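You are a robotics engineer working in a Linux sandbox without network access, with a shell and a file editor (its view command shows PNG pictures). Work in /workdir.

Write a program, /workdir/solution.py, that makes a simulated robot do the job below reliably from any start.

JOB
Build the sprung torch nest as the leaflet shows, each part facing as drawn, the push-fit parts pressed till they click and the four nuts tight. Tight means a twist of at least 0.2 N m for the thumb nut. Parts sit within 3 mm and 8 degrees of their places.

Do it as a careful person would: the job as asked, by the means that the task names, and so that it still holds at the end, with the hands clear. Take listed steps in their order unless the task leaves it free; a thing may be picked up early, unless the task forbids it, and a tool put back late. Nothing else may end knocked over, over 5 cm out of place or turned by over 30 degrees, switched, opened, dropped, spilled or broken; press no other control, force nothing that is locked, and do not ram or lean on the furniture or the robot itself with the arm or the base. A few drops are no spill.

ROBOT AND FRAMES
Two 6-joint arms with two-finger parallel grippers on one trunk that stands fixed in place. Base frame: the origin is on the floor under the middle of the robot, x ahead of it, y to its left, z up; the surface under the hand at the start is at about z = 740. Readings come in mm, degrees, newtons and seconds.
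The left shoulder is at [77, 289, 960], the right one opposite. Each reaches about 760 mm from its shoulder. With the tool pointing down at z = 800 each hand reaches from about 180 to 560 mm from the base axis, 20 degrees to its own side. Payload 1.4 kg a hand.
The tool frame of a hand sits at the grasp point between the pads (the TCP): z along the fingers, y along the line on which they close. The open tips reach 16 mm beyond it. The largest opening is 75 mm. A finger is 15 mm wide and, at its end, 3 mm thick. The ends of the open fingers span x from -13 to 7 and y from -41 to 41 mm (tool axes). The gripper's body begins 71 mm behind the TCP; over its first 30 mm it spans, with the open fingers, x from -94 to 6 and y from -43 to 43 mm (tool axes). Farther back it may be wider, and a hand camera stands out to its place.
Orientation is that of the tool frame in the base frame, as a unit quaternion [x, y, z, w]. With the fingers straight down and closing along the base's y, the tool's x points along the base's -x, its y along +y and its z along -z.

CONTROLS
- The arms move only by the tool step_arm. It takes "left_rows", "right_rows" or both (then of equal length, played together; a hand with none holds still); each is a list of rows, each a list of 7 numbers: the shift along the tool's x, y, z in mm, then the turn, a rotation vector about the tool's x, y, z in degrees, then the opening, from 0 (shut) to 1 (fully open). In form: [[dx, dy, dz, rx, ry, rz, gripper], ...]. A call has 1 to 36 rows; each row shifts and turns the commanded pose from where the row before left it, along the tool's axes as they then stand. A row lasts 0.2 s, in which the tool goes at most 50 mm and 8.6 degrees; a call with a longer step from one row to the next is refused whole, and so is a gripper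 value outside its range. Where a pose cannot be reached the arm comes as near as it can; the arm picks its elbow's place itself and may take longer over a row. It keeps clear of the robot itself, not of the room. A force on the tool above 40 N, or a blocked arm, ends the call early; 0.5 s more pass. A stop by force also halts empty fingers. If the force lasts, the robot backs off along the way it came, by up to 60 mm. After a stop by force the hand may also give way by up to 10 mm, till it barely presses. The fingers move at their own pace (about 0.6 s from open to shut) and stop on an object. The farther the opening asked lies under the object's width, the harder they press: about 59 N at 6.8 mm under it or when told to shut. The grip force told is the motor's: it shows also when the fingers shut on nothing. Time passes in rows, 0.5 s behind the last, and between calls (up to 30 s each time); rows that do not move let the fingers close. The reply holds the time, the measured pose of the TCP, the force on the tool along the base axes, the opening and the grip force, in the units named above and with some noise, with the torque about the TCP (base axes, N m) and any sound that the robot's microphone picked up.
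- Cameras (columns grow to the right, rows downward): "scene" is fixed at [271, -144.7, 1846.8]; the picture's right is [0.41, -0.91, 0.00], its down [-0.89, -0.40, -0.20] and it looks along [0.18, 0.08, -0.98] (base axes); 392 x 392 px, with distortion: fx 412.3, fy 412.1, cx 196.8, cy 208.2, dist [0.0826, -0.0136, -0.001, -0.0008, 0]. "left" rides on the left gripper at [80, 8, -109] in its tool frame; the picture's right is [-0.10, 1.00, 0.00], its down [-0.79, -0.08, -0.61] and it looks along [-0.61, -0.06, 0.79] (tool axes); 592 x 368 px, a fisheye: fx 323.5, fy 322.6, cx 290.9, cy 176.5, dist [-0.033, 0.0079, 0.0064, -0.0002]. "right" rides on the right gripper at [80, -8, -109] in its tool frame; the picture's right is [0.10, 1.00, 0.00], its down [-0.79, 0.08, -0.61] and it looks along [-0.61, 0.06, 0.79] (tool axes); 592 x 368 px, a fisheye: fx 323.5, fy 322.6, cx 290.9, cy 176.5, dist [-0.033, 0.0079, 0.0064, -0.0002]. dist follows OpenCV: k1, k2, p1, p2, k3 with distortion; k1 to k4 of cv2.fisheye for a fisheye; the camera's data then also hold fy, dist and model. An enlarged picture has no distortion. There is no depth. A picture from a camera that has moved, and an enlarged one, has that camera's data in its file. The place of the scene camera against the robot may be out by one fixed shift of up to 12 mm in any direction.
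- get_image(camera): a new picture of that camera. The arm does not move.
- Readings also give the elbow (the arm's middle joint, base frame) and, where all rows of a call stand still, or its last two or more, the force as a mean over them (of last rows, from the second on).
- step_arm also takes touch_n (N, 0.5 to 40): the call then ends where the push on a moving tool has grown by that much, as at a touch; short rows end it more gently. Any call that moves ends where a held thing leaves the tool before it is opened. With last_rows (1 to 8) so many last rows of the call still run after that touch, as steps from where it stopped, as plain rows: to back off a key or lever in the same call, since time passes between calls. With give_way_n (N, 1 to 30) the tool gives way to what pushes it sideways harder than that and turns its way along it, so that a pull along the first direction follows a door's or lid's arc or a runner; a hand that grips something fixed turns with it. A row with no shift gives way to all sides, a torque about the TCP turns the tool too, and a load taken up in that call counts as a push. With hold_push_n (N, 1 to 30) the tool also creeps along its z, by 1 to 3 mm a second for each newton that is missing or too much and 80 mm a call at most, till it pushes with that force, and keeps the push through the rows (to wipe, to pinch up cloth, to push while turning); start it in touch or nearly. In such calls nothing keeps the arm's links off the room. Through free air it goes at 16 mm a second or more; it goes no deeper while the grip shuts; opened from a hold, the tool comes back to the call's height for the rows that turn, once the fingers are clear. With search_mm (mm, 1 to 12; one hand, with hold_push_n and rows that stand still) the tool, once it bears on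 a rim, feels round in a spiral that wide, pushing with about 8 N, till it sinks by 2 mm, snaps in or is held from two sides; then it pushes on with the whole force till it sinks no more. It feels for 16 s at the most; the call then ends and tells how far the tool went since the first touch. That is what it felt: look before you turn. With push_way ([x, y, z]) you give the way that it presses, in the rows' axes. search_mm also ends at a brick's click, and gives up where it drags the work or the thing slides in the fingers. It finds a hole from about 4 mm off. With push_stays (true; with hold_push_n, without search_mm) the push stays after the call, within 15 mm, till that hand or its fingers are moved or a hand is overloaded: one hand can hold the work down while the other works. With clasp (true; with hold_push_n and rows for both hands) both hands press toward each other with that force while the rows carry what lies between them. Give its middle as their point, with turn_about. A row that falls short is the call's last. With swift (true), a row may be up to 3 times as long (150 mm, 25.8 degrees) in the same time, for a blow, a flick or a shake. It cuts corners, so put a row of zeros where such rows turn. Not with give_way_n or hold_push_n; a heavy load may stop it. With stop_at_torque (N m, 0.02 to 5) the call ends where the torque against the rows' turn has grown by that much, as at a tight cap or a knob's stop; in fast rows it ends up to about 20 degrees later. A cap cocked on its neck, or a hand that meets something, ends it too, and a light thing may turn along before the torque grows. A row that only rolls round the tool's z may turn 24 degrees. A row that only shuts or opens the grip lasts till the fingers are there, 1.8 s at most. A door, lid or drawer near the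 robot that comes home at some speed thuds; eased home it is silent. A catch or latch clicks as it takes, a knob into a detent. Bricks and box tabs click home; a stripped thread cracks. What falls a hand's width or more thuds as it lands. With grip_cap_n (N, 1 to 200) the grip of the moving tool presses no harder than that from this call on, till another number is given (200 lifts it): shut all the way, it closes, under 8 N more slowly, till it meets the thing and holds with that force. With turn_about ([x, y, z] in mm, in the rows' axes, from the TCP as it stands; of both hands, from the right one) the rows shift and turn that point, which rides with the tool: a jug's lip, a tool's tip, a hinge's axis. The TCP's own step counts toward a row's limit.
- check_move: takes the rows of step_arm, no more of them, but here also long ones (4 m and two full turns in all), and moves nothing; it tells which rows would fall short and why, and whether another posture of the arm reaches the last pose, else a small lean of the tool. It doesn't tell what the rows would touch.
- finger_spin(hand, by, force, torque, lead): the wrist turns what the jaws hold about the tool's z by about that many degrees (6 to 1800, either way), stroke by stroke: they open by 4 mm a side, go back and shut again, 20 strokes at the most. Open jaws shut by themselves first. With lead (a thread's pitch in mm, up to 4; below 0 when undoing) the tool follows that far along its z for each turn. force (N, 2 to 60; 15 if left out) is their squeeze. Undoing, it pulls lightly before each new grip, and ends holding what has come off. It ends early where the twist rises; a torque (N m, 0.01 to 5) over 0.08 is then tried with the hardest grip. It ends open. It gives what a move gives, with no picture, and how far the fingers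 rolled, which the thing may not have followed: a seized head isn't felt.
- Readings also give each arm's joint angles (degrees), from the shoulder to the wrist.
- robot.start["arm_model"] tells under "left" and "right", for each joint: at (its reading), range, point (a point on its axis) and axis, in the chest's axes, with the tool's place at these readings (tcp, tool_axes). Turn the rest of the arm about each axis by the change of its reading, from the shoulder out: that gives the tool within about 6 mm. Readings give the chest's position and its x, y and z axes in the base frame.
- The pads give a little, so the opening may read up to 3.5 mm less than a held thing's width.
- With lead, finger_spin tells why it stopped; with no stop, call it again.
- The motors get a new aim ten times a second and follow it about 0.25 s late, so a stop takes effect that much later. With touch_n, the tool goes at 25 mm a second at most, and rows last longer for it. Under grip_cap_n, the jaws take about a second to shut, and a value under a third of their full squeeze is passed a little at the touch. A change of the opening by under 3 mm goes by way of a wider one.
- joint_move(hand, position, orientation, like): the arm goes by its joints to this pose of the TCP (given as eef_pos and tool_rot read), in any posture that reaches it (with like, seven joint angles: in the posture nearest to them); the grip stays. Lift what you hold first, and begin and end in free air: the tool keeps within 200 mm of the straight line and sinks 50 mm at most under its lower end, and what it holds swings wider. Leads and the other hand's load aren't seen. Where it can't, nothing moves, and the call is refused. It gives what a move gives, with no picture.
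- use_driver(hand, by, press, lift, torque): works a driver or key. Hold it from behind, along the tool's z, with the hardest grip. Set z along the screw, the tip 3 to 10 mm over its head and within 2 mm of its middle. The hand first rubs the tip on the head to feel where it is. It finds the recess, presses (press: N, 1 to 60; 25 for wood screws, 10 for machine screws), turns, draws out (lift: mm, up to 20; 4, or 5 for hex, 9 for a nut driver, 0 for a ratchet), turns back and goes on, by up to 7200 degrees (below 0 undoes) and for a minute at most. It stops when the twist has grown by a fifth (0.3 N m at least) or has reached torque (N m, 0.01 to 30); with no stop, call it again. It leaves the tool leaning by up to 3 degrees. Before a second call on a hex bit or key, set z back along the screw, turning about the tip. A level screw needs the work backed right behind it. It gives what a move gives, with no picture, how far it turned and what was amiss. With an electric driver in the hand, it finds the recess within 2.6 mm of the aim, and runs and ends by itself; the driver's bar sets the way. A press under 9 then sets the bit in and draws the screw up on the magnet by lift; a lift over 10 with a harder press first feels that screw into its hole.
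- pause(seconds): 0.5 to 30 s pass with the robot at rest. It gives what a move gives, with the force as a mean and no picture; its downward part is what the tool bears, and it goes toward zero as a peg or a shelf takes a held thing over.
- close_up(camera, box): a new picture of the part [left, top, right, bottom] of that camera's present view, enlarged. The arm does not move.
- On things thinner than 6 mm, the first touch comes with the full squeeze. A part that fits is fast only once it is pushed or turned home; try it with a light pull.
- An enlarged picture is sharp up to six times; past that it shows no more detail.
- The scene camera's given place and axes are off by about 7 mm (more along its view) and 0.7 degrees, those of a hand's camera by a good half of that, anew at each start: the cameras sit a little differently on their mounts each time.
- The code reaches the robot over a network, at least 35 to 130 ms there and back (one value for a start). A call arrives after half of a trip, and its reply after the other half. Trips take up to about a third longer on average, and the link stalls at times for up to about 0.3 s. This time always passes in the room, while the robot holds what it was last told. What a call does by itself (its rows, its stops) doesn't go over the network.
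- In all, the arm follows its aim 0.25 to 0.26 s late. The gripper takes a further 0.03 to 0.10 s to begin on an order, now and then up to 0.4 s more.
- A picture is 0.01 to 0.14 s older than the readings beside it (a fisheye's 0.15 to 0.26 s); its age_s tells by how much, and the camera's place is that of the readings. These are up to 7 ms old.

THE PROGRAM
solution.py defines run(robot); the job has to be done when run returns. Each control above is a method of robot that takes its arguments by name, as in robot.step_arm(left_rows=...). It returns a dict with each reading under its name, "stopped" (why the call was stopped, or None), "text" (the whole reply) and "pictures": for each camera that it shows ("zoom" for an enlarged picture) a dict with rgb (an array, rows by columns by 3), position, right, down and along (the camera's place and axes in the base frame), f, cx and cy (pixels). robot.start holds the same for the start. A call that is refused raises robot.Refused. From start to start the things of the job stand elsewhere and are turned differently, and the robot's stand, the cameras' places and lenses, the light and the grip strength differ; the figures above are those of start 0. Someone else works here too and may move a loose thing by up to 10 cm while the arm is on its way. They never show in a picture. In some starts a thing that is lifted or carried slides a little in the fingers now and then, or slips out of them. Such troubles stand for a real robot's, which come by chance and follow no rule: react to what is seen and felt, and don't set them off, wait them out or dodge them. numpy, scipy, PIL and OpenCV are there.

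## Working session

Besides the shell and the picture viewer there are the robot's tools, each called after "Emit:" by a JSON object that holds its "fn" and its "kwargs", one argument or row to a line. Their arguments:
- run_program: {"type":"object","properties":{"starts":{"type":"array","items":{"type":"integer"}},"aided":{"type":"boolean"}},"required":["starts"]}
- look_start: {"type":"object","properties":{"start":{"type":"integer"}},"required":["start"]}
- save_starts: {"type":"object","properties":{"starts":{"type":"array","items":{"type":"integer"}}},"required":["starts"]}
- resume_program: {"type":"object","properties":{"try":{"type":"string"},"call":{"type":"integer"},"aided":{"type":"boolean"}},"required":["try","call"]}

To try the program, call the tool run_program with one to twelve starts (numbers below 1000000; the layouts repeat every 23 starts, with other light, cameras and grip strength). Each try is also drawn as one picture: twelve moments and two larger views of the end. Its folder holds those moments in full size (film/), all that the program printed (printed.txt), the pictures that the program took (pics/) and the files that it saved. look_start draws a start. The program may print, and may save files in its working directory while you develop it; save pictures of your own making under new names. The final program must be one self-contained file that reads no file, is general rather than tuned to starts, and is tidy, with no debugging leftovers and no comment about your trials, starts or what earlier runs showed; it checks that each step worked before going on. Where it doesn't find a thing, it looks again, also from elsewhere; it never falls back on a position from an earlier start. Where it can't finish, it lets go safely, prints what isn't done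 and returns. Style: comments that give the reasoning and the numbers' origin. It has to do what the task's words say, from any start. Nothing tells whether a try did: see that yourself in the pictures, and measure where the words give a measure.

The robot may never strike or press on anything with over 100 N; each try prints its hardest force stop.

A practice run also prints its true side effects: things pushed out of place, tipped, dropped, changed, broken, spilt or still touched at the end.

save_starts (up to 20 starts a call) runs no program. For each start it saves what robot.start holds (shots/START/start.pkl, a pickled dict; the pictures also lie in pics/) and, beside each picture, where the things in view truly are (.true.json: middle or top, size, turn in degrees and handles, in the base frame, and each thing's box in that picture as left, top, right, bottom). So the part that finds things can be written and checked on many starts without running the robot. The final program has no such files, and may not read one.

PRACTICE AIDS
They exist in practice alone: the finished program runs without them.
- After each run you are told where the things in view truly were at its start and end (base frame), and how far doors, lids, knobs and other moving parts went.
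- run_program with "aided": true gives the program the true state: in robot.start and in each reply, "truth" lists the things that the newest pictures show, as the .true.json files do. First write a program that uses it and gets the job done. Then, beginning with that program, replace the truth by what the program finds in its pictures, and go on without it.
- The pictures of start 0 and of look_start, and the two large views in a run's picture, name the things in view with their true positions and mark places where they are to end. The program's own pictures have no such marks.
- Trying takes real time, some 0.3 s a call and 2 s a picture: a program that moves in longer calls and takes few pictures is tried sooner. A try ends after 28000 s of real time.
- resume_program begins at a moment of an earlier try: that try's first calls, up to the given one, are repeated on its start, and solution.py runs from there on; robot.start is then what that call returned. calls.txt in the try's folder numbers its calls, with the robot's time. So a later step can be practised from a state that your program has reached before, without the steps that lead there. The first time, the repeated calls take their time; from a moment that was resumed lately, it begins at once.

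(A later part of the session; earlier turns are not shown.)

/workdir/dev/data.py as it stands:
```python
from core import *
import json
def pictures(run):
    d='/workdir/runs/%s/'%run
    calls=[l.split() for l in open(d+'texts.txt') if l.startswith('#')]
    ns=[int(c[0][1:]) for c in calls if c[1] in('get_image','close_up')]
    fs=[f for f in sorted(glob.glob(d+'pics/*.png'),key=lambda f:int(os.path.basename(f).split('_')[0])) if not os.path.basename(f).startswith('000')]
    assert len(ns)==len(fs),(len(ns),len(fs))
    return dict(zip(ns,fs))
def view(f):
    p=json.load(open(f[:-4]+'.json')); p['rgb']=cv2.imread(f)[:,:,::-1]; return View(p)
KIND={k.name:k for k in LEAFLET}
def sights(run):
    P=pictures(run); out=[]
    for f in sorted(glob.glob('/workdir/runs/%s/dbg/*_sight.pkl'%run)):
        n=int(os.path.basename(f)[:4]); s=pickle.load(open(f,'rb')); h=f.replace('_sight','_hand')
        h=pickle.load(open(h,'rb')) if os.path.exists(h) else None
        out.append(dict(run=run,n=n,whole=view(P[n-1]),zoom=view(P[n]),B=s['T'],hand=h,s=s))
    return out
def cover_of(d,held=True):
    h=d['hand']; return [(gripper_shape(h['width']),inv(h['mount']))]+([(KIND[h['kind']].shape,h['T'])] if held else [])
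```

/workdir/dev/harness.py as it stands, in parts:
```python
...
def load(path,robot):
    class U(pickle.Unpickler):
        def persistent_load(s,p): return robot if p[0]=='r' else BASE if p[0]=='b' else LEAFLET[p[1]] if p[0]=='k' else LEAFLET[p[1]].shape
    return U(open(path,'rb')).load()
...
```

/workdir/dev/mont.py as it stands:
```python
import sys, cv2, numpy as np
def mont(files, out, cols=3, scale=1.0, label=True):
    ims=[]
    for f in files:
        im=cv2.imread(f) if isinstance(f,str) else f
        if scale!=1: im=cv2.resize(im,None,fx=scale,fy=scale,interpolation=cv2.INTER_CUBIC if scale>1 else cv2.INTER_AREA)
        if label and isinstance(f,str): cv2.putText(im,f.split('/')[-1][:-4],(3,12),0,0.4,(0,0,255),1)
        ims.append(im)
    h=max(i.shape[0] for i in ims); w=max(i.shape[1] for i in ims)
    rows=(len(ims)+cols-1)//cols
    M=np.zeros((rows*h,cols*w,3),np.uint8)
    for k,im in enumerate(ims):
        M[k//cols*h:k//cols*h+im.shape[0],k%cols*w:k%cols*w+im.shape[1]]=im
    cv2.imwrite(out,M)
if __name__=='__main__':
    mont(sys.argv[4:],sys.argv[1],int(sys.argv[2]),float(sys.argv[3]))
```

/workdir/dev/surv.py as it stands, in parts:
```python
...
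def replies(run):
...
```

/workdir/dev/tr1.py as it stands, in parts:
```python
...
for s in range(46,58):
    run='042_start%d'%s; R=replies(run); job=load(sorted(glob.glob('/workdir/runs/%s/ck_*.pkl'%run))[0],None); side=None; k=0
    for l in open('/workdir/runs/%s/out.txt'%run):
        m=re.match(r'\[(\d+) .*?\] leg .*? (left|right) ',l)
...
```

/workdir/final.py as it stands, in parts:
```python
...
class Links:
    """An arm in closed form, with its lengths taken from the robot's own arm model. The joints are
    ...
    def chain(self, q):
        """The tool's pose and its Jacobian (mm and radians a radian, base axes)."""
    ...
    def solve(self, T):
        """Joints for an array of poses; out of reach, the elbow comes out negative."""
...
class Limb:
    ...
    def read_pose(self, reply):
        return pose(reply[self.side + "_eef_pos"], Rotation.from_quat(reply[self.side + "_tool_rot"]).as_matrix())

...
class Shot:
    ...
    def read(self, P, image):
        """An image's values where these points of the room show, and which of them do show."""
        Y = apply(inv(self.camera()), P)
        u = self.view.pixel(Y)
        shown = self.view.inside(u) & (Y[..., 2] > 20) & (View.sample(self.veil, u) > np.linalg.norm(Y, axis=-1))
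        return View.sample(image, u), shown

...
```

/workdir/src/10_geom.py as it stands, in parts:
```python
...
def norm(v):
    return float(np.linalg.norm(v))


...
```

```bash
cd /workdir/dev; cat >> trunk4.py <<'E'
Ts=np.array(Ts+[T]); Yx=np.r_[Y,1]; keep=np.r_[keep,True]
pts=np.array([(0,0,0,1),(88,0,-118,1),(-44,0,-100,1),(-44,0,-240,1)])
C=np.einsum('nij,kj->nki',Ts,pts)[...,:3]
old=(C[:,[0,1,3],0]-185).min(1)
print('old passes bad',int(((old>0)&(Yx==1)).sum()),'old flags ok',int(((old<=0)&(Yx==0)).sum()))
out=[]
for a,b,c in itertools.product((100,120,140,160),(100,130,160),(800,820,850,880)):
  for rc,rb in itertools.product((10,20,30),(40,50,60,70)):
    D=(np.sqrt(np.maximum(C[...,0]-a,0)**2+np.maximum(np.abs(C[...,1])-b,0)**2+np.maximum(C[...,2]-c,0)**2)-[20,rc,rb,rb]).min(1)
    m=(old>0); th=D[m&(Yx==1)].max()
    out.append((int((D[m&(Yx==0)]<th).sum()),a,b,c,rc,rb,round(float(th)),round(float(D[-1]))))
for r in sorted(out)[:12]: print(r)
print((m&(Yx==0)).sum())
sg=np.array([1 if s=='right' else -1 for s in S]+[1])
for j in range(4): print(j,'other arm: y',np.sort(C[Yx==2,j,1]*sg[Yx==2]).round()[:6])
oth=np.c_[np.full(len(sg),300),270*sg]
sp=np.linalg.norm(C[:,[0,1,3],:2]-oth[:,None],axis=-1).min(1)-170
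print('other arm spare',np.sort(sp[Yx==2]).round())
E
python3 trunk4.py | tail -22
```

```text
(157, 100, 100, 820, 92, 84, 74)
(157, 100, 130, 760, 122, 118, 104)
[227.3   73.56 775.78] [205.08 -47.25 832.28] [221.73  31.81 942.27] [ 163.65  -13.42 1042.65]
old passes bad 19 old flags ok 411
(24, 100, 130, 850, 10, 60, 81, 72)
(24, 100, 160, 850, 10, 60, 81, 72)
(24, 120, 160, 850, 10, 60, 62, 52)
(26, 140, 160, 850, 10, 60, 44, 34)
(30, 160, 160, 880, 10, 60, 19, 7)
(36, 140, 160, 880, 10, 60, 39, 27)
(37, 140, 160, 850, 10, 70, 43, 24)
(37, 160, 160, 850, 10, 70, 25, 5)
(39, 140, 130, 850, 10, 70, 44, 24)
(41, 100, 160, 820, 10, 60, 93, 82)
(41, 120, 130, 850, 10, 70, 62, 42)
(42, 120, 160, 850, 10, 70, 62, 42)
1589
0 other arm: y [56. 77. 84. 86. 89. 99.]
1 other arm: y [-20. -12.   8.   8.  20.  30.]
2 other arm: y [ 96. 108. 108. 114. 114. 119.]
3 other arm: y [ 99. 102. 107. 110. 111. 113.]
other arm spare [-73. -68. -54. -36. -34. -32. -32. -32. -26. -25. -24. -24. -24. -23. -22. -21. -21. -20. -20. -19. -19. -17. -16. -16. -10.  -3.]
```

```bash
cd /workdir/dev; cat > defl.py <<'E'
from core import *
st=pickle.load(open(sorted(glob.glob('/workdir/shots/*/start.pkl'))[0],'rb'))
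L=Links(st['arm_model']['right'],np.array(st['chest position']))
for r in ('48','54'):
    d=pickle.load(open('/workdir/runs/043_start%s/defl.pkl'%r,'rb'))
    A=[];B=[]
    for i,(aims,q,F,M,trail) in enumerate(d):
        J=L.chain(q)[1]; tq=J.T@np.r_[F,np.array(M)*1000]/Arm.STIFF
        A.append(np.degrees(aims[-1]-q)); B.append(np.degrees(tq))
        if r=='48' and i<54: print(i,len(aims),np.degrees(q).round(2)[1:4],A[-1].round(2),B[-1].round(2))
    A=np.array(A);B=np.array(B)
    print(r,[ (np.polyfit(B[:,j],A[:,j],1).round(2),np.corrcoef(A[:,j],B[:,j])[0,1].round(2),A[:,j].std().round(2)) for j in range(6)])
E
python3 defl.py
```

```text
0 18 [59.21 20.12 80.46] [ 0.17 -0.02  0.33 -0.09  0.06  0.04] [-0.34  0.    0.17  1.96  0.85 -0.23]
1 4 [59.38 20.83 80.77] [-0.   -0.02 -0.59 -0.19 -0.02 -0.08] [ 0.08  0.53  0.52  2.99 -0.24 -0.25]
2 4 [58.85 22.03 80.57] [-0.1   0.02 -1.08  0.46 -0.11 -0.15] [ 0.39  1.25  1.55 10.42 -0.99  0.28]
3 4 [57.83 22.29 79.17] [ 0.07  0.13 -0.14  0.31  0.08 -0.04] [ 0.22  0.03  0.33  3.49 -0.65  0.35]
4 3 [57.8  22.35 79.15] [ 0.01  0.16 -0.2   0.34  0.06 -0.09] [-0.14 -0.08 -0.17 -1.49  0.13  0.17]
5 4 [58.08 22.34 79.49] [-0.12  0.27  0.11 -0.21 -0.11 -0.11] [-0.02 -0.69 -0.49 -1.53 -0.24  0.16]
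6 4 [58.45 23.06 78.17] [ 0.06  0.2  -0.64  0.32  0.06  0.18] [ 0.03  0.72  1.06  7.86 -0.04 -0.32]
7 4 [57.66 23.49 78.42] [-0.06  0.35 -0.36  0.21 -0.13 -0.03] [-0.03 -0.39 -0.45 -2.73  0.15  0.14]
8 3 [57.62 23.59 78.37] [-0.08  0.39 -0.46  0.26 -0.11  0.07] [-0.19  0.01 -0.05 -0.67  0.64 -0.07]
9 4 [57.28 24.47 77.56] [ 0.06  0.23 -0.82  0.42  0.16  0.32] [-0.06  1.66  2.22 15.11  0.3   0.09]
10 4 [57.16 24.27 77.67] [-0.06  0.11  0.24  0.05 -0.08  0.12] [-0.03 -0.79 -0.88 -5.26  0.19  0.13]
11 4 [57.19 24.42 77.48] [-0.03 -0.04 -0.12 -0.02 -0.08  0.05] [ 0.04  0.53  0.83  6.15 -0.21  0.16]
12 3 [57.2  24.38 77.51] [-0.03 -0.04 -0.08 -0.05 -0.08  0.05] [-0.07  0.15  0.09  0.19  0.07 -0.3 ]
13 4 [57.26 24.66 77.05] [ 0.05  0.   -0.25  0.27  0.02 -0.01] [  0.04  -1.22  -2.   -15.19  -0.03   0.13]
14 4 [57.01 25.11 77.8 ] [-0.11  0.01 -0.42  0.16 -0.11 -0.06] [-0.08  1.59  2.21 15.34  0.09 -0.02]
15 4 [57.58 25.03 77.99] [-0.04 -0.44  0.1  -0.14  0.05  0.1 ] [  0.19  -1.22  -1.62 -10.98  -0.65   0.17]
16 3 [57.56 25.11 77.94] [-0.07 -0.41  0.03 -0.09  0.04  0.08] [ 0.5  -0.35 -0.72 -5.85 -1.23  0.11]
17 4 [57.47 24.88 77.68] [ 0.   -0.55  0.26 -0.13  0.05 -0.08] [  0.1   -1.11  -1.77 -13.26  -0.16   0.23]
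18 4 [57.09 25.5  76.61] [ 0.06 -0.15 -0.58  0.15 -0.05 -0.03] [-0.12  1.45  1.84 12.15  0.59 -0.07]
19 4 [57.28 24.68 76.54] [-0.1  -0.38  0.86 -0.25 -0.08 -0.07] [ -0.15  -1.42  -1.94 -13.4    0.33   0.34]
20 3 [57.29 25.06 76.51] [-0.09 -0.39  0.48 -0.21 -0.03 -0.08] [ 0.08 -0.49 -0.77 -5.68 -0.36  0.26]
21 4 [57.37 25.2  76.28] [ 0.01 -0.2  -0.11 -0.03  0.01  0.02] [-0.17  0.18  0.31  2.39  0.35 -0.03]
22 4 [56.89 25.38 77.05] [ 0.16 -0.39 -0.15  0.02  0.03  0.15] [-0.26 -0.4  -0.95 -8.13  0.93 -0.18]
23 4 [57.11 24.92 77.44] [ 0.03 -0.46  0.49 -0.44 -0.15 -0.11] [ 0.07 -0.07 -0.23 -2.15 -0.25  0.44]
24 3 [57.14 24.92 77.41] [-0.04 -0.49  0.49 -0.41 -0.17 -0.17] [ 0.02  0.07  0.25  2.36 -0.31 -0.08]
25 18 [52.15 34.03 74.21] [-0.02 -0.42 -0.08 -0.04  0.03  0.14] [-0.14 -0.63 -1.31 -9.71  0.45 -0.02]
26 4 [51.76 33.29 75.08] [-0.04 -0.08  0.68 -0.67  0.09  0.03] [ 0.28  1.54  2.55 17.68 -0.69  0.03]
27 4 [51.54 34.11 74.64] [-0.06  0.29 -0.91  0.13 -0.14 -0.08] [ 0.07  1.    1.29  7.61 -0.32 -0.01]
28 4 [52.   33.24 75.13] [ 0.05 -0.04  0.76 -0.61  0.08  0.11] [ 0.03  0.57  0.82  5.18 -0.01  0.14]
29 3 [51.81 33.6  74.85] [ 0.04  0.15  0.4  -0.32  0.06  0.1 ] [ 0.06  0.14  0.42  3.52 -0.31  0.07]
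30 4 [51.65 33.89 73.54] [-0.06 -0.01 -0.4  -0.03 -0.01 -0.05] [-0.15  0.07 -0.46 -4.98  0.42 -0.09]
31 4 [51.75 33.44 74.6 ] [-0.05 -0.47  0.33 -0.44 -0.02 -0.06] [ 0.1   0.53  0.72  4.57 -0.28  0.17]
32 4 [52.23 32.5  76.15] [-0.   -0.18  0.84 -0.83 -0.04  0.08] [ 0.03  0.46  1.21  9.88 -0.11 -0.33]
33 3 [52.01 32.88 75.84] [-0.02  0.03  0.45 -0.53 -0.08 -0.02] [ 0.1   0.29  0.5   3.59 -0.3  -0.12]
34 4 [52.34 32.56 75.  ] [-0.03  0.06  0.23 -0.4  -0.01 -0.15] [-0.19 -0.24 -0.38 -2.53  0.63 -0.23]
35 4 [53.33 31.54 76.1 ] [ 0.03 -0.3   0.94 -1.09 -0.03 -0.06] [-0.26  0.92  1.62 11.73  0.65 -0.3 ]
36 4 [53.01 31.23 76.83] [-0.04  0.3   0.25 -0.5   0.13  0.18] [-0.24  0.79  1.36  9.73  0.63 -0.21]
37 3 [52.81 31.6  76.54] [-0.06  0.5  -0.13 -0.2   0.11  0.17] [0.05 0.71 1.3  9.48 0.   0.01]
38 4 [53.79 30.45 77.31] [-0.03 -0.51  1.09 -0.82  0.07 -0.09] [-0.02 -0.13 -0.61 -5.64  0.07  0.13]
39 4 [53.65 30.27 76.95] [-0.14 -0.12  0.14 -0.49 -0.04 -0.08] [ 0.13  1.5   2.21 14.99 -0.49 -0.06]
40 4 [53.93 30.36 76.8 ] [ 0.02  0.3  -0.13 -0.19  0.02 -0.03] [-0.09 -0.89 -1.07 -6.32  0.38  0.22]
41 3 [53.87 30.54 76.66] [-0.01  0.37 -0.32 -0.05  0.14  0.04] [ 0.03 -0.52 -0.36 -0.76 -0.16  0.29]
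42 4 [54.56 29.78 77.23] [-0.08 -0.53  0.71 -0.64 -0.06 -0.14] [-0.07  1.18  1.83 12.76  0.05  0.1 ]
43 4 [54.64 29.54 77.03] [-0.12 -0.38  0.2  -0.25 -0.12 -0.16] [-0.05 -0.28 -0.54 -4.21 -0.28  0.01]
44 4 [54.3  28.74 78.52] [-0.   -0.38  0.76 -0.71 -0.01  0.06] [ 0.04  1.55  2.4  16.81 -0.35  0.14]
45 3 [54.19 28.63 78.39] [-0.03 -0.28  0.87 -0.59  0.05  0.13] [-0.48 -0.67 -0.93 -6.19  1.06 -0.23]
46 4 [55.2  27.34 78.07] [-0.   -0.26  1.25 -0.64  0.07  0.05] [ -0.2   -1.21  -1.95 -14.21   0.69  -0.18]
47 4 [55.17 27.89 79.22] [ 0.04 -0.19 -0.58 -0.22 -0.03 -0.06] [ 0.08  0.51  0.72  4.92 -0.27 -0.07]
48 4 [55.14 27.05 78.43] [-0.12 -0.07  0.81 -0.51 -0.09 -0.05] [-0.12 -0.33 -0.39 -2.41 -0.02 -0.13]
49 3 [55.11 27.1  78.41] [-0.1  -0.05  0.76 -0.49 -0.08 -0.03] [ 0.24 -0.59 -0.54 -2.59 -0.73  0.04]
50 18 [31.1  69.66 59.27] [-0.02 -0.28 -0.14  0.01  0.29 -0.09] [ 0.18  0.52  0.74  3.34 -0.78  0.47]
51 4 [30.52 69.5  59.33] [-0.01 -0.5   0.18 -0.38  0.06  0.05] [-0.19  0.49  0.67  2.9   0.56 -0.42]
52 4 [30.58 69.58 59.32] [-0.1  -0.18 -0.01 -0.02  0.03 -0.14] [ 0.09  0.38  1.22  7.32 -0.4  -0.09]
53 4 [30.68 69.57 59.26] [ 0.    0.03  0.07 -0.25 -0.03 -0.02] [ 0.09  0.66  1.62  9.21 -0.27 -0.07]
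48 [(array([-0.05, -0.02]), np.float64(-0.14), np.float64(0.07)), (array([ 0.16, -0.27]), np.float64(0.23), np.float64(0.5)), (array([-0.16,  0.36]), np.float64(-0.17), np.float64(0.99)), (array([ 0.  , -0.34]), np.float64(0.07), np.float64(0.53)), (array([ 0.01, -0.01]), np.float64(0.07), np.float64(0.1)), (array([-0.11, -0.02]), np.float64(-0.22), np.float64(0.1))]
54 [(array([-0.04, -0.02]), np.float64(-0.11), np.float64(0.08)), (array([ 0.15, -0.03]), np.float64(0.31), np.float64(0.36)), (array([ 0.02, -0.13]), np.float64(0.04), np.float64(0.68)), (array([-0.  ,  0.01]), np.float64(-0.02), np.float64(0.4)), (array([0.02, 0.06]), np.float64(0.09), np.float64(0.1)), (array([-0.04,  0.03]), np.float64(-0.06), np.float64(0.13))]
```

```bash
cd /workdir/dev; grep -n "Trouble\|strokes" ../runs/042_start51/out.txt | head -20; cat jq.py; cat tx.py
```

```text
50:Trouble with the limit switch: the fingers do not come to the limit switch
368:[465 828s r1274 c124] strokes left 30 480.0 350.0
475:[638 1134s r1751 c138] strokes right 10 180.0 40.0
589:[808 1439s r2269 c154] strokes right 30 180.0 40.0
678:[953 1706s r2730 c167] strokes right 45 180.0 70.0
745:Trouble with the thumb nut: the thumb nut is not where it should be
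754:Trouble with the thumb nut: no thumb nut is to be seen
763:Trouble with the thumb nut: no thumb nut is to be seen
772:Trouble with the thumb nut: no thumb nut is to be seen
781:Trouble with the thumb nut: no thumb nut is to be seen
790:Trouble with the thumb nut: no thumb nut is to be seen
799:Trouble with the thumb nut: no thumb nut is to be seen
813:    raise Trouble(f"many tries did not fit the {kind.name}")
814:core.Trouble: many tries did not fit the thumb nut
from surv import *
run,side,a,b=sys.argv[1],sys.argv[2],int(sys.argv[3]),int(sys.argv[4])
R=replies(run); job=load(sorted(glob.glob('/workdir/runs/%s/ck_*.pkl'%run))[0],None); arm=job.arms[side=='right']
T=open('/workdir/runs/%s/texts.txt'%run).read()
for n in range(a,b+1):
    if n in R and side+'_eef_pos' in R[n] and re.search(r'#%d step_arm'%n,T):
        r=R[n]; print(n,re.search(r'#%d step_arm \{.*?: (\d+)'%n,T)[1],r[side+'_eef_pos'],np.degrees(arm.links.solve(arm.read_pose(r))),r[side+'_joint angles'],r[side+'_wrist_force'])
import sys,re
# tx.py run from to: compact call list
t=open('/workdir/runs/%s/texts.txt'%sys.argv[1]).read(); a,b=int(sys.argv[2]),int(sys.argv[3])
for blk in t.split('\n#')[0:]:
    blk=blk.lstrip('#'); n=int(blk.split()[0])
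    if a<=n<=b:
        head=blk.split('\n')[0]; side='left' if 'left' in head else 'right'
        if 'step_arm' not in head: continue
        g=lambda k:(re.search(side+'_'+k+r': (.*)',blk) or [0,''])[1]
        rest=[l[:70] for l in blk.split('\n') if l.startswith(('stopped','heard')) or 'reach' in l]
        print(n,side[0],re.search(r'rows.: (\d+)',head)[1],g('eef_pos'),'F',g('wrist_force'),'M',g('moment'),'w',g('gripper_width'),*rest)
```

```bash
cd /workdir/dev; sed -n 678,746p ../runs/042_start51/out.txt | cut -c1-170 | tail -30; python3 tx.py 042_start51 1040 1100 | tail -32
```

```text
[1036 1869s r2998 c175]   width 24.4 (np.float64(26.0),)
[1037 1873s r3010 c175]   twist 0.21 13 66.3 24.4 [-9.4, -9.0, 4.3] [0.26, -0.06, 0.09]
[1041 1880s r3020 c175]   width 24.4 (np.float64(26.0),)
[1042 1884s r3030 c175]   twist 0.06 14 66.0 24.4 [3.8, 1.3, 2.5] [0.03, 0.24, 0.09]
[1046 1891s r3039 c175]   width 24.8 (np.float64(26.0),)
[1047 1895s r3050 c175]   twist 0.20 15 65.6 24.6 [-5.7, -7.8, 1.5] [0.02, 0.18, 0.11]
[1053 1902s r3060 c177] sight 0.77 [-0.7  0.3  0.6 -0.1  0.3  0. ]
[1053 1902s r3060 c177]   surprise 2 [-0. -0. -0. -0.  0. -0.]
[1053 1902s r3060 c177] examine thumb nut 0.91 [ 0.2  0.1 -0.  -0.1 -0.1  0. ]
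[1055 1907s r3064 c177]   width 24.3 (np.float64(26.0),)
[1056 1908s r3067 c177]   twist 0.14 16 65.2 24.3 [7.9, 2.8, 2.7] [-0.22, -0.13, 0.1]
[1057 1909s r3070 c177]   twist 0.14 16 65.2 24.3 [6.0, 1.2, 3.1] [-0.3, 0.0, 0.11]
[1058 1910s r3072 c177]   twist 0.14 16 65.2 24.3 [4.6, 1.9, 2.9] [-0.13, -0.07, 0.13]
[1059 1910s r3075 c177]   twist 0.11 16 65.2 24.3 [4.6, 1.4, 4.4] [-0.14, 0.25, 0.11]
[1060 1912s r3078 c177]   twist 0.18 16 65.2 24.3 [-9.4, -7.6, 6.1] [0.09, 0.1, 0.13]
[1061 1912s r3081 c177]   twist 0.16 16 65.2 24.3 [-6.9, -7.1, 3.3] [0.11, 0.1, 0.09]
[1062 1913s r3084 c177]   twist 0.18 16 65.2 24.5 [-6.8, -7.4, 3.1] [0.12, 0.08, 0.1]
[1063 1914s r3087 c177]   twist 0.19 16 65.2 24.5 [-1.8, -2.7, 1.7] [-0.03, 0.13, 0.16]
[1067 1921s r3097 c177]   width 24.2 (np.float64(26.0),)
[1068 1922s r3100 c177]   twist 0.11 17 64.8 24.1 [5.6, 1.3, 1.9] [-0.15, -0.14, 0.07]
[1069 1923s r3105 c177]   twist 0.15 17 64.8 24.1 [4.1, 1.3, 0.1] [-0.12, -0.29, 0.13]
[1070 1924s r3110 c177]   twist 0.10 17 64.8 24.1 [7.1, 3.8, 0.2] [-0.19, 0.14, 0.09]
[1071 1925s r3114 c177]   twist 0.14 17 64.8 24.1 [0.5, -1.3, 0.6] [0.07, -0.18, 0.13]
[1072 1926s r3117 c177]   twist 0.19 17 64.8 24.1 [-6.6, -5.6, -0.1] [0.24, -0.09, 0.14]
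[1073 1927s r3120 c177]   twist 0.20 17 64.8 24.1 [-7.8, -7.8, -0.3] [0.27, -0.16, 0.11]
[1074 1928s r3123 c177]   twist -0.01 17 64.8 24.1 [2.1, 0.1, 0.3] [0.3, -0.08, 0.0]
[1075 1929s r3125 c177]   twist 0.24 17 64.8 24.1 [-3.3, -6.4, 0.3] [-0.05, 0.17, 0.16]
[1079 1936s r3132 c177]   width 0.0 (np.float64(26.0),)
Trouble with the thumb nut: the thumb nut is not where it should be
[1111 1996s r3185 c179] nest 0.71 [ 1.3 -2.5 -0.2 -0.2 -0.   0.2]
1061 r 2 [555.5, 18.8, 839.1] F [-6.9, -7.1, 3.3] M [0.11, 0.1, 0.09] w 24.3
1062 r 2 [555.2, 20.9, 837.4] F [-6.8, -7.4, 3.1] M [0.12, 0.08, 0.1] w 24.5
1063 r 1 [555.4, 22.0, 836.7] F [-1.8, -2.7, 1.7] M [-0.03, 0.13, 0.16] w 24.5
1064 r 1 [556.3, 21.8, 838.7] F [0.9, 1.6, 0.5] M [-0.04, -0.01, -0.01] w 24.5
1065 r 1 [557.1, 22.2, 839.0] F [2.8, 3.4, -0.4] M [-0.08, -0.01, -0.01] w 41.5
1066 r 18 [565.0, 6.2, 826.9] F [8.1, 2.6, -0.2] M [-0.03, 0.02, 0.0] w 41.5
1067 r 1 [567.4, 5.8, 827.3] F [5.6, 2.4, -0.4] M [-0.01, -0.06, -0.03] w 24.2
1068 r 2 [563.2, 7.7, 828.4] F [5.6, 1.3, 1.9] M [-0.15, -0.14, 0.07] w 24.1
1069 r 2 [560.1, 9.2, 829.5] F [4.1, 1.3, 0.1] M [-0.12, -0.29, 0.13] w 24.1
1070 r 2 [557.6, 11.5, 830.3] F [7.1, 3.8, 0.2] M [-0.19, 0.14, 0.09] w 24.1
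1071 r 2 [555.8, 13.3, 829.6] F [0.5, -1.3, 0.6] M [0.07, -0.18, 0.13] w 24.1
1072 r 2 [554.2, 16.0, 828.0] F [-6.6, -5.6, -0.1] M [0.24, -0.09, 0.14] w 24.1
1073 r 2 [553.4, 18.7, 826.6] F [-7.8, -7.8, -0.3] M [0.27, -0.16, 0.11] w 24.1
1074 r 2 [553.3, 21.7, 825.4] F [2.1, 0.1, 0.3] M [0.3, -0.08, 0.0] w 24.1
1075 r 1 [553.1, 23.0, 824.3] F [-3.3, -6.4, 0.3] M [-0.05, 0.17, 0.16] w 24.1
1076 r 1 [554.2, 22.8, 825.0] F [1.6, 0.4, 0.0] M [-0.06, 0.06, -0.08] w 24.1
1077 r 1 [554.2, 23.0, 824.9] F [5.5, 5.0, -0.3] M [-0.07, 0.06, 0.05] w 42.3
1078 r 18 [569.7, 8.3, 844.7] F [-7.6, -2.7, 0.0] M [0.04, -0.09, 0.0] w 42.3
1079 r 1 [566.3, 10.6, 846.8] F [-0.8, 0.8, 0.2] M [0.07, 0.06, 0.04] w 0.0
1080 r 1 [565.5, 11.3, 846.7] F [6.4, 2.2, 1.0] M [-0.04, 0.03, 0.0] w 0.0
1081 r 1 [565.9, 11.7, 846.5] F [7.6, 2.2, 1.5] M [-0.05, 0.03, 0.0] w 7.8
1082 r 23 [317.7, -266.7, 1003.6] F [-2.2, -0.7, -1.1] M [0.01, -0.03, 0.01] w 7.8
1083 l 17 [526.5, 75.4, 793.6] F [7.8, -3.2, -0.5] M [0.01, -0.03, -0.06] w 74.8
1085 l 17 [304.2, 268.3, 992.2] F [-0.8, -0.8, -0.3] M [0.02, 0.05, 0.01] w 74.8
1086 r 16 [466.2, -53.2, 845.0] F [-1.4, -1.5, -1.0] M [0.04, -0.05, -0.02] w 74.5
1088 r 15 [313.5, -269.1, 998.4] F [-0.7, 0.2, -0.5] M [0.03, 0.01, 0.08] w 74.5
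1089 l 16 [468.3, 45.6, 842.1] F [-1.1, 0.6, -0.5] M [0.01, 0.01, 0.01] w 74.8
1091 l 14 [306.1, 241.0, 949.9] F [-2.6, -0.9, -0.8] M [0.03, 0.02, 0.03] w 74.8
1093 l 13 [485.7, 238.5, 964.7] F [0.1, 0.3, -0.1] M [-0.01, 0.08, -0.03] w 74.8
1095 l 12 [437.4, 170.8, 929.8] F [3.3, -0.9, 0.7] M [0.06, 0.05, 0.03] w 74.8
1097 l 15 [495.9, 58.7, 968.8] F [-8.1, 5.9, -4.7] M [0.0, -0.04, 0.02] w 74.8
1099 l 11 [335.3, 49.0, 949.5] F [-0.8, 1.4, -1.0] M [0.0, 0.0, 0.01] w 74.8
```

```bash
cd /workdir/dev; python3 jq.py 042_start51 right 1020 1080 | cut -c1-150; grep -A12 "^#1078 " ../runs/042_start51/texts.txt | cut -c1-250
```

```text
1020 1 [553.3, 21.0, 830.4] [40.04 60.45 40.34 50.12 36.59 51.22] [40.0, 60.4, 0.0, 54.2, 36.2, 126.6, 51.2] [2.9, 2.5, 0.8]
1021 18 [562.7, 7.7, 832.9] [ 23.51  64.02  33.07  57.21 -41.27 -58.17] [23.5, 64.1, 0.0, 46.6, 43.6, 48.7, -58.2] [-12.5, -3.8, -0.5]
1022 1 [566.9, 7.7, 835.1] [ 23.37  63.86  33.19  56.17 -41.19 -58.09] [23.4, 64.0, 0.0, 46.8, 42.6, 48.8, -58.2] [-1.3, 0.1, 0.1]
1023 15 [554.3, 22.4, 832.1] [40.01 59.83 41.4  48.66 36.2  50.46] [40.0, 59.8, 0.0, 55.2, 34.9, 126.2, 50.4] [-5.2, -6.9, 2.3]
1024 1 [555.5, 22.1, 833.7] [39.93 59.84 41.08 48.79 36.27 50.32] [39.9, 59.9, 0.0, 54.7, 35.1, 126.2, 50.4] [6.1, 5.1, 1.4]
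1025 1 [554.3, 21.1, 830.3] [39.93 59.96 41.49 48.65 36.25 50.44] [39.9, 59.9, 0.0, 55.4, 34.8, 126.2, 50.4] [3.4, 2.3, 0.6]
1026 18 [565.2, 7.5, 829.6] [ 23.33  64.88  32.26  57.07 -41.54 -58.34] [23.4, 64.8, 0.0, 46.1, 43.3, 48.6, -58.3] [3.2, 0.1, -0.1]
1030 6 [566.9, 7.4, 837.2] [ 23.24  63.95  32.63  56.8  -41.61 -58.17] [23.2, 64.1, 0.0, 46.1, 43.3, 48.3, -58.2] [5.9, 1.7, -0.2]
1031 1 [567.2, 7.0, 837.0] [ 23.19  64.02  32.52  56.87 -41.64 -58.23] [23.2, 64.0, 0.0, 46.2, 43.2, 48.4, -58.3] [0.3, 1.3, 0.0]
1032 15 [554.4, 22.5, 833.4] [40.01 59.76 41.23 48.85 36.18 50.33] [40.0, 59.7, 0.0, 55.1, 35.1, 126.2, 50.3] [-4.5, -6.0, 1.7]
1033 1 [555.0, 21.7, 834.7] [39.95 59.68 41.13 48.97 36.29 50.21] [39.9, 59.6, 0.0, 55.1, 35.1, 126.2, 50.1] [-5.5, -5.4, 0.4]
1034 1 [554.9, 22.2, 835.1] [39.98 59.58 41.28 48.79 36.24 50.11] [40.0, 59.6, 0.0, 55.0, 35.1, 126.2, 50.2] [-0.8, -1.3, -0.9]
1035 18 [567.9, 7.0, 842.5] [ 23.21  63.53  32.27  57.25 -41.42 -58.04] [23.2, 63.5, 0.0, 46.1, 43.5, 48.6, -58.1] [-13.0, -4.3, 0.6]
1036 1 [566.7, 7.6, 842.7] [ 23.26  63.49  32.31  57.42 -41.63 -58.09] [23.3, 63.6, 0.0, 45.9, 43.8, 48.5, -58.2] [2.3, 1.0, 2.1]
1037 15 [554.1, 22.4, 838.6] [40.17 59.7  40.2  50.32 36.86 51.19] [40.2, 59.8, 0.0, 53.8, 36.7, 126.8, 51.2] [-9.4, -9.0, 4.3]
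1038 1 [555.1, 22.0, 840.7] [40.1  59.69 39.79 50.65 36.98 51.33] [40.1, 59.7, 0.0, 53.5, 36.9, 127.0, 51.3] [5.6, 5.6, 1.8]
1039 1 [554.3, 21.8, 838.7] [40.13 59.75 40.05 50.52 36.94 51.29] [40.1, 59.7, 0.0, 53.9, 36.7, 126.9, 51.3] [2.5, 1.5, 1.3]
1040 18 [565.7, 7.2, 833.5] [ 23.25  64.35  32.55  56.98 -41.69 -58.34] [23.2, 64.5, 0.0, 46.1, 43.4, 48.3, -58.4] [3.8, 1.6, 1.4]
1041 1 [566.8, 8.0, 832.1] [ 23.27  64.54  32.6   56.44 -41.71 -58.37] [23.3, 64.5, 0.0, 46.3, 42.8, 48.4, -58.4] [7.3, 3.1, -0.1]
1042 15 [554.4, 22.7, 829.3] [40.01 60.62 40.32 49.51 36.21 50.9 ] [40.0, 60.8, 0.0, 53.8, 36.0, 126.2, 51.0] [3.8, 1.3, 2.5]
1043 1 [554.7, 22.2, 829.5] [39.97 60.72 40.08 49.77 36.29 50.99] [40.0, 60.8, 0.0, 53.7, 36.1, 126.2, 51.0] [-8.4, -8.9, 1.1]
1044 1 [555.7, 22.9, 830.4] [39.94 60.74 39.9  49.63 36.18 50.89] [40.0, 60.8, 0.0, 53.6, 35.9, 126.2, 50.9] [0.8, 0.2, 0.3]
1045 18 [565.8, 7.0, 835.6] [ 23.26  64.18  32.39  57.28 -41.59 -58.35] [23.3, 64.1, 0.0, 46.4, 43.3, 48.4, -58.3] [-5.8, -1.2, -1.2]
1046 1 [566.9, 8.2, 835.6] [ 23.35  64.08  32.7   56.53 -41.45 -58.17] [23.3, 64.1, 0.0, 46.4, 42.8, 48.5, -58.3] [6.8, 2.6, 2.1]
1047 15 [554.4, 22.5, 831.8] [40.03 60.2  40.67 49.3  36.31 50.55] [40.0, 60.2, 0.0, 54.5, 35.4, 126.3, 50.5] [-5.7, -7.8, 1.5]
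1048 1 [555.4, 22.4, 833.8] [39.97 60.07 40.54 49.3  36.3  50.42] [40.0, 60.2, 0.0, 54.2, 35.6, 126.4, 50.5] [6.2, 6.3, 2.0]
1049 1 [554.1, 21.2, 832.5] [40.   60.23 40.38 49.9  36.46 50.58] [40.0, 60.1, 0.0, 54.3, 36.0, 126.4, 50.5] [-1.9, -2.8, -0.1]
1050 18 [561.9, 6.0, 825.4] [ 23.37  64.94  32.77  57.51 -41.41 -58.73] [23.4, 64.9, 0.0, 46.7, 43.5, 48.6, -58.6] [4.2, 1.2, -1.4]
1054 7 [566.8, 8.2, 840.3] [ 23.26  63.69  32.53  56.96 -41.84 -58.28] [23.2, 63.7, 0.0, 46.2, 43.3, 48.1, -58.3] [3.4, 2.1, -0.7]
1055 1 [566.7, 8.3, 840.1] [ 23.28  63.96  31.99  57.49 -41.83 -58.63] [23.3, 63.9, 0.0, 45.9, 43.6, 48.1, -58.6] [-8.4, -3.4, -0.3]
1056 2 [563.5, 9.8, 841.0] [ 24.69  55.48  49.42  39.5  -34.92 -41.85] [24.7, 55.4, 0.0, 63.2, 25.8, 55.1, -41.9] [7.9, 2.8, 2.7]
1057 2 [561.0, 10.8, 842.0] [ 26.69  49.72  61.68  25.29 -24.95 -25.98] [26.7, 49.8, 0.0, 75.3, 11.7, 65.1, -26.0] [6.0, 1.2, 3.1]
1058 2 [559.2, 12.6, 842.6] [ 29.31  47.17  66.82  19.18 -13.   -12.33] [29.3, 47.1, 0.0, 80.7, 5.3, 77.0, -12.3] [4.6, 1.9, 2.9]
1059 2 [557.8, 14.5, 842.7] [32.06 46.3  68.61 17.06 -0.67  0.45] [32.0, 46.3, 0.0, 82.3, 3.4, 89.2, 0.4] [4.6, 1.4, 4.4]
1060 2 [556.3, 16.6, 840.2] [34.77 47.41 66.57 19.65 11.37 13.19] [34.8, 47.4, 0.0, 80.4, 5.9, 101.4, 13.2] [-9.4, -7.6, 6.1]
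1061 2 [555.5, 18.8, 839.1] [37.21 50.3  60.24 27.48 22.66 26.92] [37.2, 50.3, 0.0, 74.0, 13.7, 112.7, 26.9] [-6.9, -7.1, 3.3]
1062 2 [555.2, 20.9, 837.4] [39.16 55.61 49.09 40.46 32.29 42.14] [39.2, 55.7, 0.0, 62.7, 26.8, 122.4, 42.1] [-6.8, -7.4, 3.1]
1063 1 [555.4, 22.0, 836.7] [39.96 59.53 41.03 49.06 36.35 50.29] [40.0, 59.6, 0.0, 54.7, 35.4, 126.5, 50.4] [-1.8, -2.7, 1.7]
1064 1 [556.3, 21.8, 838.7] [39.93 59.41 40.94 49.03 36.51 50.15] [39.9, 59.5, 0.0, 54.6, 35.5, 126.5, 50.3] [0.9, 1.6, 0.5]
1065 1 [557.1, 22.2, 839.0] [39.9  59.39 40.98 48.78 36.49 50.32] [39.9, 59.5, 0.0, 54.5, 35.2, 126.4, 50.4] [2.8, 3.4, -0.4]
1066 18 [565.0, 6.2, 826.9] [ 23.2   64.98  32.66  56.78 -41.64 -58.35] [23.2, 64.9, 0.0, 46.5, 42.9, 48.3, -58.4] [8.1, 2.6, -0.2]
1067 1 [567.4, 5.8, 827.3] [ 23.17  64.78  33.03  56.   -41.27 -58.42] [23.1, 64.8, 0.0, 46.7, 42.3, 48.6, -58.5] [5.6, 2.4, -0.4]
1068 2 [563.2, 7.7, 828.4] [ 24.85  56.33  50.24  38.33 -33.56 -41.32] [24.9, 56.4, 0.0, 63.8, 24.8, 56.4, -41.4] [5.6, 1.3, 1.9]
1069 2 [560.1, 9.2, 829.5] [ 26.84  51.14  61.21  25.66 -24.02 -25.97] [26.8, 51.2, 0.0, 74.9, 12.0, 65.9, -26.1] [4.1, 1.3, 0.1]
1070 2 [557.6, 11.5, 830.3] [ 29.36  48.33  67.25  18.36 -12.7  -12.08] [29.4, 48.3, 0.0, 81.1, 4.5, 77.4, -12.0] [7.1, 3.8, 0.2]
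1071 2 [555.8, 13.3, 829.6] [32.04 47.73 68.44 17.11 -0.76  0.51] [32.0, 47.8, 0.0, 82.1, 3.4, 89.2, 0.5] [0.5, -1.3, 0.6]
1072 2 [554.2, 16.0, 828.0] [34.78 48.72 66.47 19.61 11.21 13.47] [34.8, 48.7, 0.0, 80.4, 5.7, 101.2, 13.4] [-6.6, -5.6, -0.1]
1073 2 [553.4, 18.7, 826.6] [37.17 51.61 60.18 27.32 22.13 27.09] [37.2, 51.6, 0.0, 74.1, 13.4, 112.2, 27.1] [-7.8, -7.8, -0.3]
1074 2 [553.3, 21.7, 825.4] [39.17 57.23 48.14 41.21 31.82 43.05] [39.2, 57.3, 0.0, 61.7, 27.5, 121.9, 43.1] [2.1, 0.1, 0.3]
1075 1 [553.1, 23.0, 824.3] [39.95 60.53 41.51 48.33 35.52 50.45] [39.9, 60.7, 0.0, 55.0, 34.8, 125.6, 50.5] [-3.3, -6.4, 0.3]
1076 1 [554.2, 22.8, 825.0] [39.89 60.82 40.79 48.82 35.64 50.53] [39.9, 60.7, 0.0, 54.7, 34.9, 125.6, 50.5] [1.6, 0.4, 0.0]
1077 1 [554.2, 23.0, 824.9] [39.89 60.78 40.89 48.71 35.58 50.65] [39.9, 60.7, 0.0, 54.8, 34.8, 125.6, 50.6] [5.5, 5.0, -0.3]
1078 18 [569.7, 8.3, 844.7] [ 23.22  63.45  32.16  56.8  -41.55 -58.09] [23.2, 63.5, 0.0, 45.7, 43.2, 48.4, -58.1] [-7.6, -2.7, 0.0]
1079 1 [566.3, 10.6, 846.8] [ 23.29  63.48  31.8   57.54 -42.61 -57.9 ] [23.3, 63.5, 0.0, 45.5, 43.8, 47.5, -57.9] [-0.8, 0.8, 0.2]
1080 1 [565.5, 11.3, 846.7] [ 23.37  63.58  31.6   57.81 -42.64 -57.96] [23.4, 63.5, 0.0, 45.6, 43.9, 47.4, -57.9] [6.4, 2.2, 1.0]
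#1078 step_arm {'right_rows': 18}
time: 1934.7
left_eef_pos: [306.8, 268.7, 990.5]
left_tool_rot: [-0.02, 0.997, 0.004, 0.075]
left_wrist_force: [1.2, -0.1, 0.3]
left_moment: [-0.03, -0.03, 0.0]
left_gripper_width: 42.1
left_finger_force: 0.0
left_joint angles: [6.8, -3.3, 0.0, 104.5, 70.4, 91.7, 9.0]
left_elbow: [65.5, 299.9, 1224.3]
right_eef_pos: [569.7, 8.3, 844.7]
right_tool_rot: [0.656, -0.634, -0.262, -0.316]
right_wrist_force: [-7.6, -2.7, 0.0]
```

```bash
cd /workdir/dev; cat > swing.py <<'E'
from surv import *
for s in range(46,58):
    run='042_start%d'%s; R=replies(run); out=open('/workdir/runs/%s/out.txt'%run).read()
    job=load(sorted(glob.glob('/workdir/runs/%s/ck_*.pkl'%run))[0],None)
    for blk in out.split('] strokes ')[1:]:
        side,tilt,h0,h1=blk.split('\n')[0].split(); arm=job.arms[side=='right']
        blk=blk.split('] leg ')[0]
        ns=[int(m) for m in re.findall(r'\[(\d+) [^\]]*\]   width',blk)]
        z=np.array([R[n-1][side+'_eef_pos'][2] for k,n in enumerate(ns) if k%4]); z=z-np.polyval(np.polyfit(np.arange(len(z)),z,1),np.arange(len(z)))
        q=np.degrees(arm.links.solve(arm.read_pose(R[ns[1]-1]))); q2=np.degrees(arm.links.solve(arm.read_pose(R[ns[1]+1])))
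        print(s,side[0],tilt,h0,h1,q.round(),'sd %.1f max %.1f'%(z.std(),np.abs(z).max()))
E
python3 swing.py
```

```text
46 r 10 460.0 320.0 [ 25.  44.  64.  66.  -8. -61.] sd 1.2 max 3.3
46 r 45 440.0 340.0 [  5.  61.  37.  52. -36. -52.] sd 1.9 max 5.4
46 r 45 430.0 350.0 [ 13.  63.  36.  41. -28. -35.] sd 1.9 max 4.6
46 r 18 470.0 330.0 [ 28.  51.  49.  70. -16. -67.] sd 1.4 max 2.6
47 r 35 180.0 60.0 [ 24.  56.  45.  66. -31. -59.] sd 1.2 max 2.9
47 r 10 180.0 40.0 [ 14.  51.  50.  79. -10. -74.] sd 0.9 max 1.5
47 r 35 170.0 40.0 [  4.  62.  31.  79. -34. -71.] sd 1.0 max 1.9
47 r 45 170.0 70.0 [ 20.  65.  31.  60. -37. -49.] sd 1.4 max 3.1
48 l 45 120.0 0.0 [-39.  59.  40.  57. -43. -57.] sd 2.0 max 4.1
48 r 30 180.0 40.0 [ 12.  60.  34.  77. -30. -74.] sd 1.4 max 2.6
48 r 45 160.0 50.0 [  7.  63.  33.  57. -39. -52.] sd 3.3 max 6.2
49 r 35 180.0 60.0 [ 20.  56.  44.  63. -32. -59.] sd 1.5 max 2.7
49 r 18 180.0 40.0 [  7.  49.  53.  73. -19. -77.] sd 1.1 max 2.7
49 r 35 160.0 40.0 [  0.  57.  42.  64. -32. -59.] sd 1.6 max 3.2
49 r 45 170.0 70.0 [ 15.  66.  28.  58. -39. -50.] sd 2.2 max 4.2
50 l 40 130.0 10.0 [-37.  62.  33.  69. -36. -63.] sd 0.9 max 2.2
50 r 18 190.0 50.0 [ 17.  53.  46.  77. -18. -76.] sd 0.5 max 1.0
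50 r 40 170.0 50.0 [  8.  56.  45.  60. -36. -59.] sd 1.9 max 3.6
50 l 50 120.0 30.0 [-35.  70.  24.  55. -39. -45.] sd 1.6 max 2.9
51 l 30 480.0 350.0 [-39.  56.  41.  70. -28. -68.] sd 1.1 max 1.9
51 r 10 180.0 40.0 [ 19.  43.  63.  66. -10. -70.] sd 0.5 max 1.2
51 r 30 180.0 40.0 [ 10.  56.  40.  74. -31. -79.] sd 1.7 max 2.8
51 r 45 180.0 70.0 [ 23.  63.  34.  57. -41. -58.] sd 5.1 max 9.2
52 l 40 480.0 350.0 [-40.  60.  37.  69. -38. -69.] sd 1.4 max 2.8
52 r 18 180.0 40.0 [ 15.  50.  51.  72. -17. -78.] sd 0.8 max 1.5
52 r 35 160.0 40.0 [  9.  57.  41.  61. -31. -60.] sd 2.1 max 3.4
52 l 50 110.0 10.0 [-37.  62.  37.  49. -41. -49.] sd 1.4 max 3.7
53 r 18 190.0 50.0 [ 26.  53.  47.  74. -18. -70.] sd 1.2 max 2.5
53 r 10 180.0 40.0 [  9.  40.  68.  68. -11. -78.] sd 0.7 max 1.2
53 r 25 170.0 30.0 [  2.  53.  46.  73. -25. -74.] sd 1.6 max 3.0
53 r 40 180.0 50.0 [ 16.  61.  34.  69. -38. -67.] sd 4.4 max 7.9
54 r 30 190.0 50.0 [ 27.  57.  39.  70. -29. -69.] sd 1.6 max 2.6
54 r 10 180.0 40.0 [ 16.  45.  59.  69. -11. -72.] sd 0.6 max 1.2
54 r 30 170.0 30.0 [  7.  57.  38.  71. -30. -70.] sd 1.9 max 3.8
54 r 45 170.0 60.0 [ 21.  58.  44.  46. -39. -48.] sd 2.3 max 3.8
55 r 40 170.0 60.0 [ 21.  59.  39.  58. -35. -56.] sd 2.5 max 5.0
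55 r 30 170.0 30.0 [  5.  59.  35.  76. -29. -77.] sd 1.1 max 2.6
55 r 45 150.0 40.0 [  2.  62.  34.  55. -39. -54.] sd 3.6 max 6.3
55 r 50 140.0 70.0 [ 20.  57.  50.  24. -25. -23.] sd 1.5 max 3.6
56 l 30 490.0 350.0 [-37.  57.  39.  75. -28. -71.] sd 1.8 max 3.2
56 r 10 180.0 40.0 [ 21.  49.  54.  71. -11. -71.] sd 0.9 max 1.8
56 r 35 170.0 40.0 [ 10.  55.  45.  64. -34. -68.] sd 2.8 max 5.2
56 l 45 120.0 0.0 [-36.  62.  35.  60. -39. -55.] sd 2.1 max 4.3
57 l 35 140.0 0.0 [-36.  62.  31.  78. -33. -77.] sd 2.3 max 4.3
57 r 18 190.0 50.0 [ 19.  50.  52.  73. -19. -74.] sd 0.9 max 1.8
57 r 35 180.0 50.0 [ 10.  60.  36.  72. -35. -69.] sd 1.5 max 2.9
57 l 45 120.0 20.0 [-34.  62.  35.  52. -35. -48.] sd 2.4 max 4.7
```

```bash
cd /workdir; grep -l "left the\|leaves the\|slipped\|no longer" runs/*/texts.txt | head -20; grep -h "^stopped" runs/*/texts.txt | sed 's/[-0-9.]\+/#/g' | cut -c1-150 | sort | uniq -c | sort -rn
```

```text
runs/030_start1/texts.txt
runs/034_start1/texts.txt
runs/035_start1/texts.txt
runs/041_start27/texts.txt
runs/042_start50/texts.txt
      7 stopped in row # (right hand): the force on the tool passed its limit at # N (the readings are from after the stop); the commanded pose is now the mea
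      7 stopped in row # (right hand): it sank and bears again, or is held from two sides; the commanded pose is now the measured one
      4 stopped in row # (right hand): the held thing left the tool; the commanded pose is now the measured one
      4 stopped in row # (left hand): the held thing left the tool; the commanded pose is now the measured one
      4 stopped in row # (left hand): the arm was blocked; the commanded pose is now the measured one
      3 stopped in row # (right hand): the arm was blocked; the commanded pose is now the measured one
      1 stopped in row # (right hand): the arm was blocked (hand on something outside); the commanded pose is now the measured one
      1 stopped in row # (right hand): the arm was blocked (arm near the robot's body); the commanded pose is now the measured one
      1 stopped in row # (left hand): the force on the tool passed its limit at # N (the readings are from after the stop); the commanded pose is now the meas
```

```bash
cd /workdir; grep -h -A0 "^Trouble with" runs/04[0-2]*/out.txt runs/03[5-9]*/out.txt | sed 's/[-0-9.]\+/#/g' | cut -c1-170 | sort | uniq -c | sort -rn | head -40
```

```text
    155 #
     34 Trouble with the thumb nut: no hand can bring the thumb nut to its place
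     22 Trouble with the thumb nut: no thumb nut is to be seen
     20 Trouble with the guide bush: no hand can bring the guide bush to its place
     15 Trouble with the guide bush: the guide bush is not where it was seen
     12 Trouble with the thumb nut: the thumb nut does not go on
     11 Trouble with the plate: no plate is to be seen
      7 Trouble with the thumb nut: the thumb nut is not where it was seen
      6 Trouble with the sensor: the right arm fell short
      5 Trouble with the tube: no tube is to be seen
      5 Trouble with the limit switch: no limit switch is to be seen
      5 Trouble with the guide bush: the fingers closed on # mm, not on the guide bush
      4 Trouble with the limit switch: the fingers do not come to the limit switch
      4 Trouble with the guide bush: the guide bush stands # mm above its seat
      3 Trouble with the thumb nut: the thumb nut is not on its seat
      3 Trouble with the thumb nut: the thumb nut is not on its post
      3 Trouble with the plate: the plate is not where it was seen
      3 Trouble with the plate: stopped in row # (left hand): the held thing left the tool; the commanded pose is now the measured one
      3 Trouble with the guide bush: no guide bush is to be seen
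      2 Trouble with the tube: the fingers do not come to the tube
      2 Trouble with the thumb nut: the thumb nut is not where it should be
      2 Trouble with the thumb nut: the fingers do not come to the thumb nut
      2 Trouble with the stop buffer: the stop buffer stands # mm above its seat and has not clicked
      2 Trouble with the stop buffer: the stop buffer is not where it was seen
      2 Trouble with the limit switch: the limit switch is not where it was seen
      2 Trouble with the limit switch: the fingers do not come to the thumb nut
      2 Trouble with the limit switch: the fingers do not come to the sensor
      2 Trouble with the limit switch: the fingers closed on # mm, not on the sensor
      2 Trouble with the limit switch: stopped in row # (right hand): the force on the tool passed its limit at # N (the readings are from after the stop); the commanded pose is 
      2 Trouble with the guide bush: the fingers do not come to the guide bush
      2 Trouble with the guide bush: stopped in row # (right hand): the force on the tool passed its limit at # N (the readings are from after the stop); the commanded pose is no
      1 Trouble with the tube: the tube does not go on
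      1 Trouble with the tube: the right arm fell short
      1 Trouble with the tube: the nest is not where it was
      1 Trouble with the thumb nut: the nest is not where it was
      1 Trouble with the thumb nut: stopped in row # (right hand): the force on the tool passed its limit at # N (the readings are from after the stop); the commanded pose is now
      1 Trouble with the stop buffer: the stop buffer is not where it should be
      1 Trouble with the stop buffer: the fingers do not come to the stop buffer
      1 Trouble with the sensor: stopped in row # (right hand): the arm was blocked (arm near the robot's body); the commanded pose is now the measured one
      1 Trouble with the plate: the nest is not where it was
```

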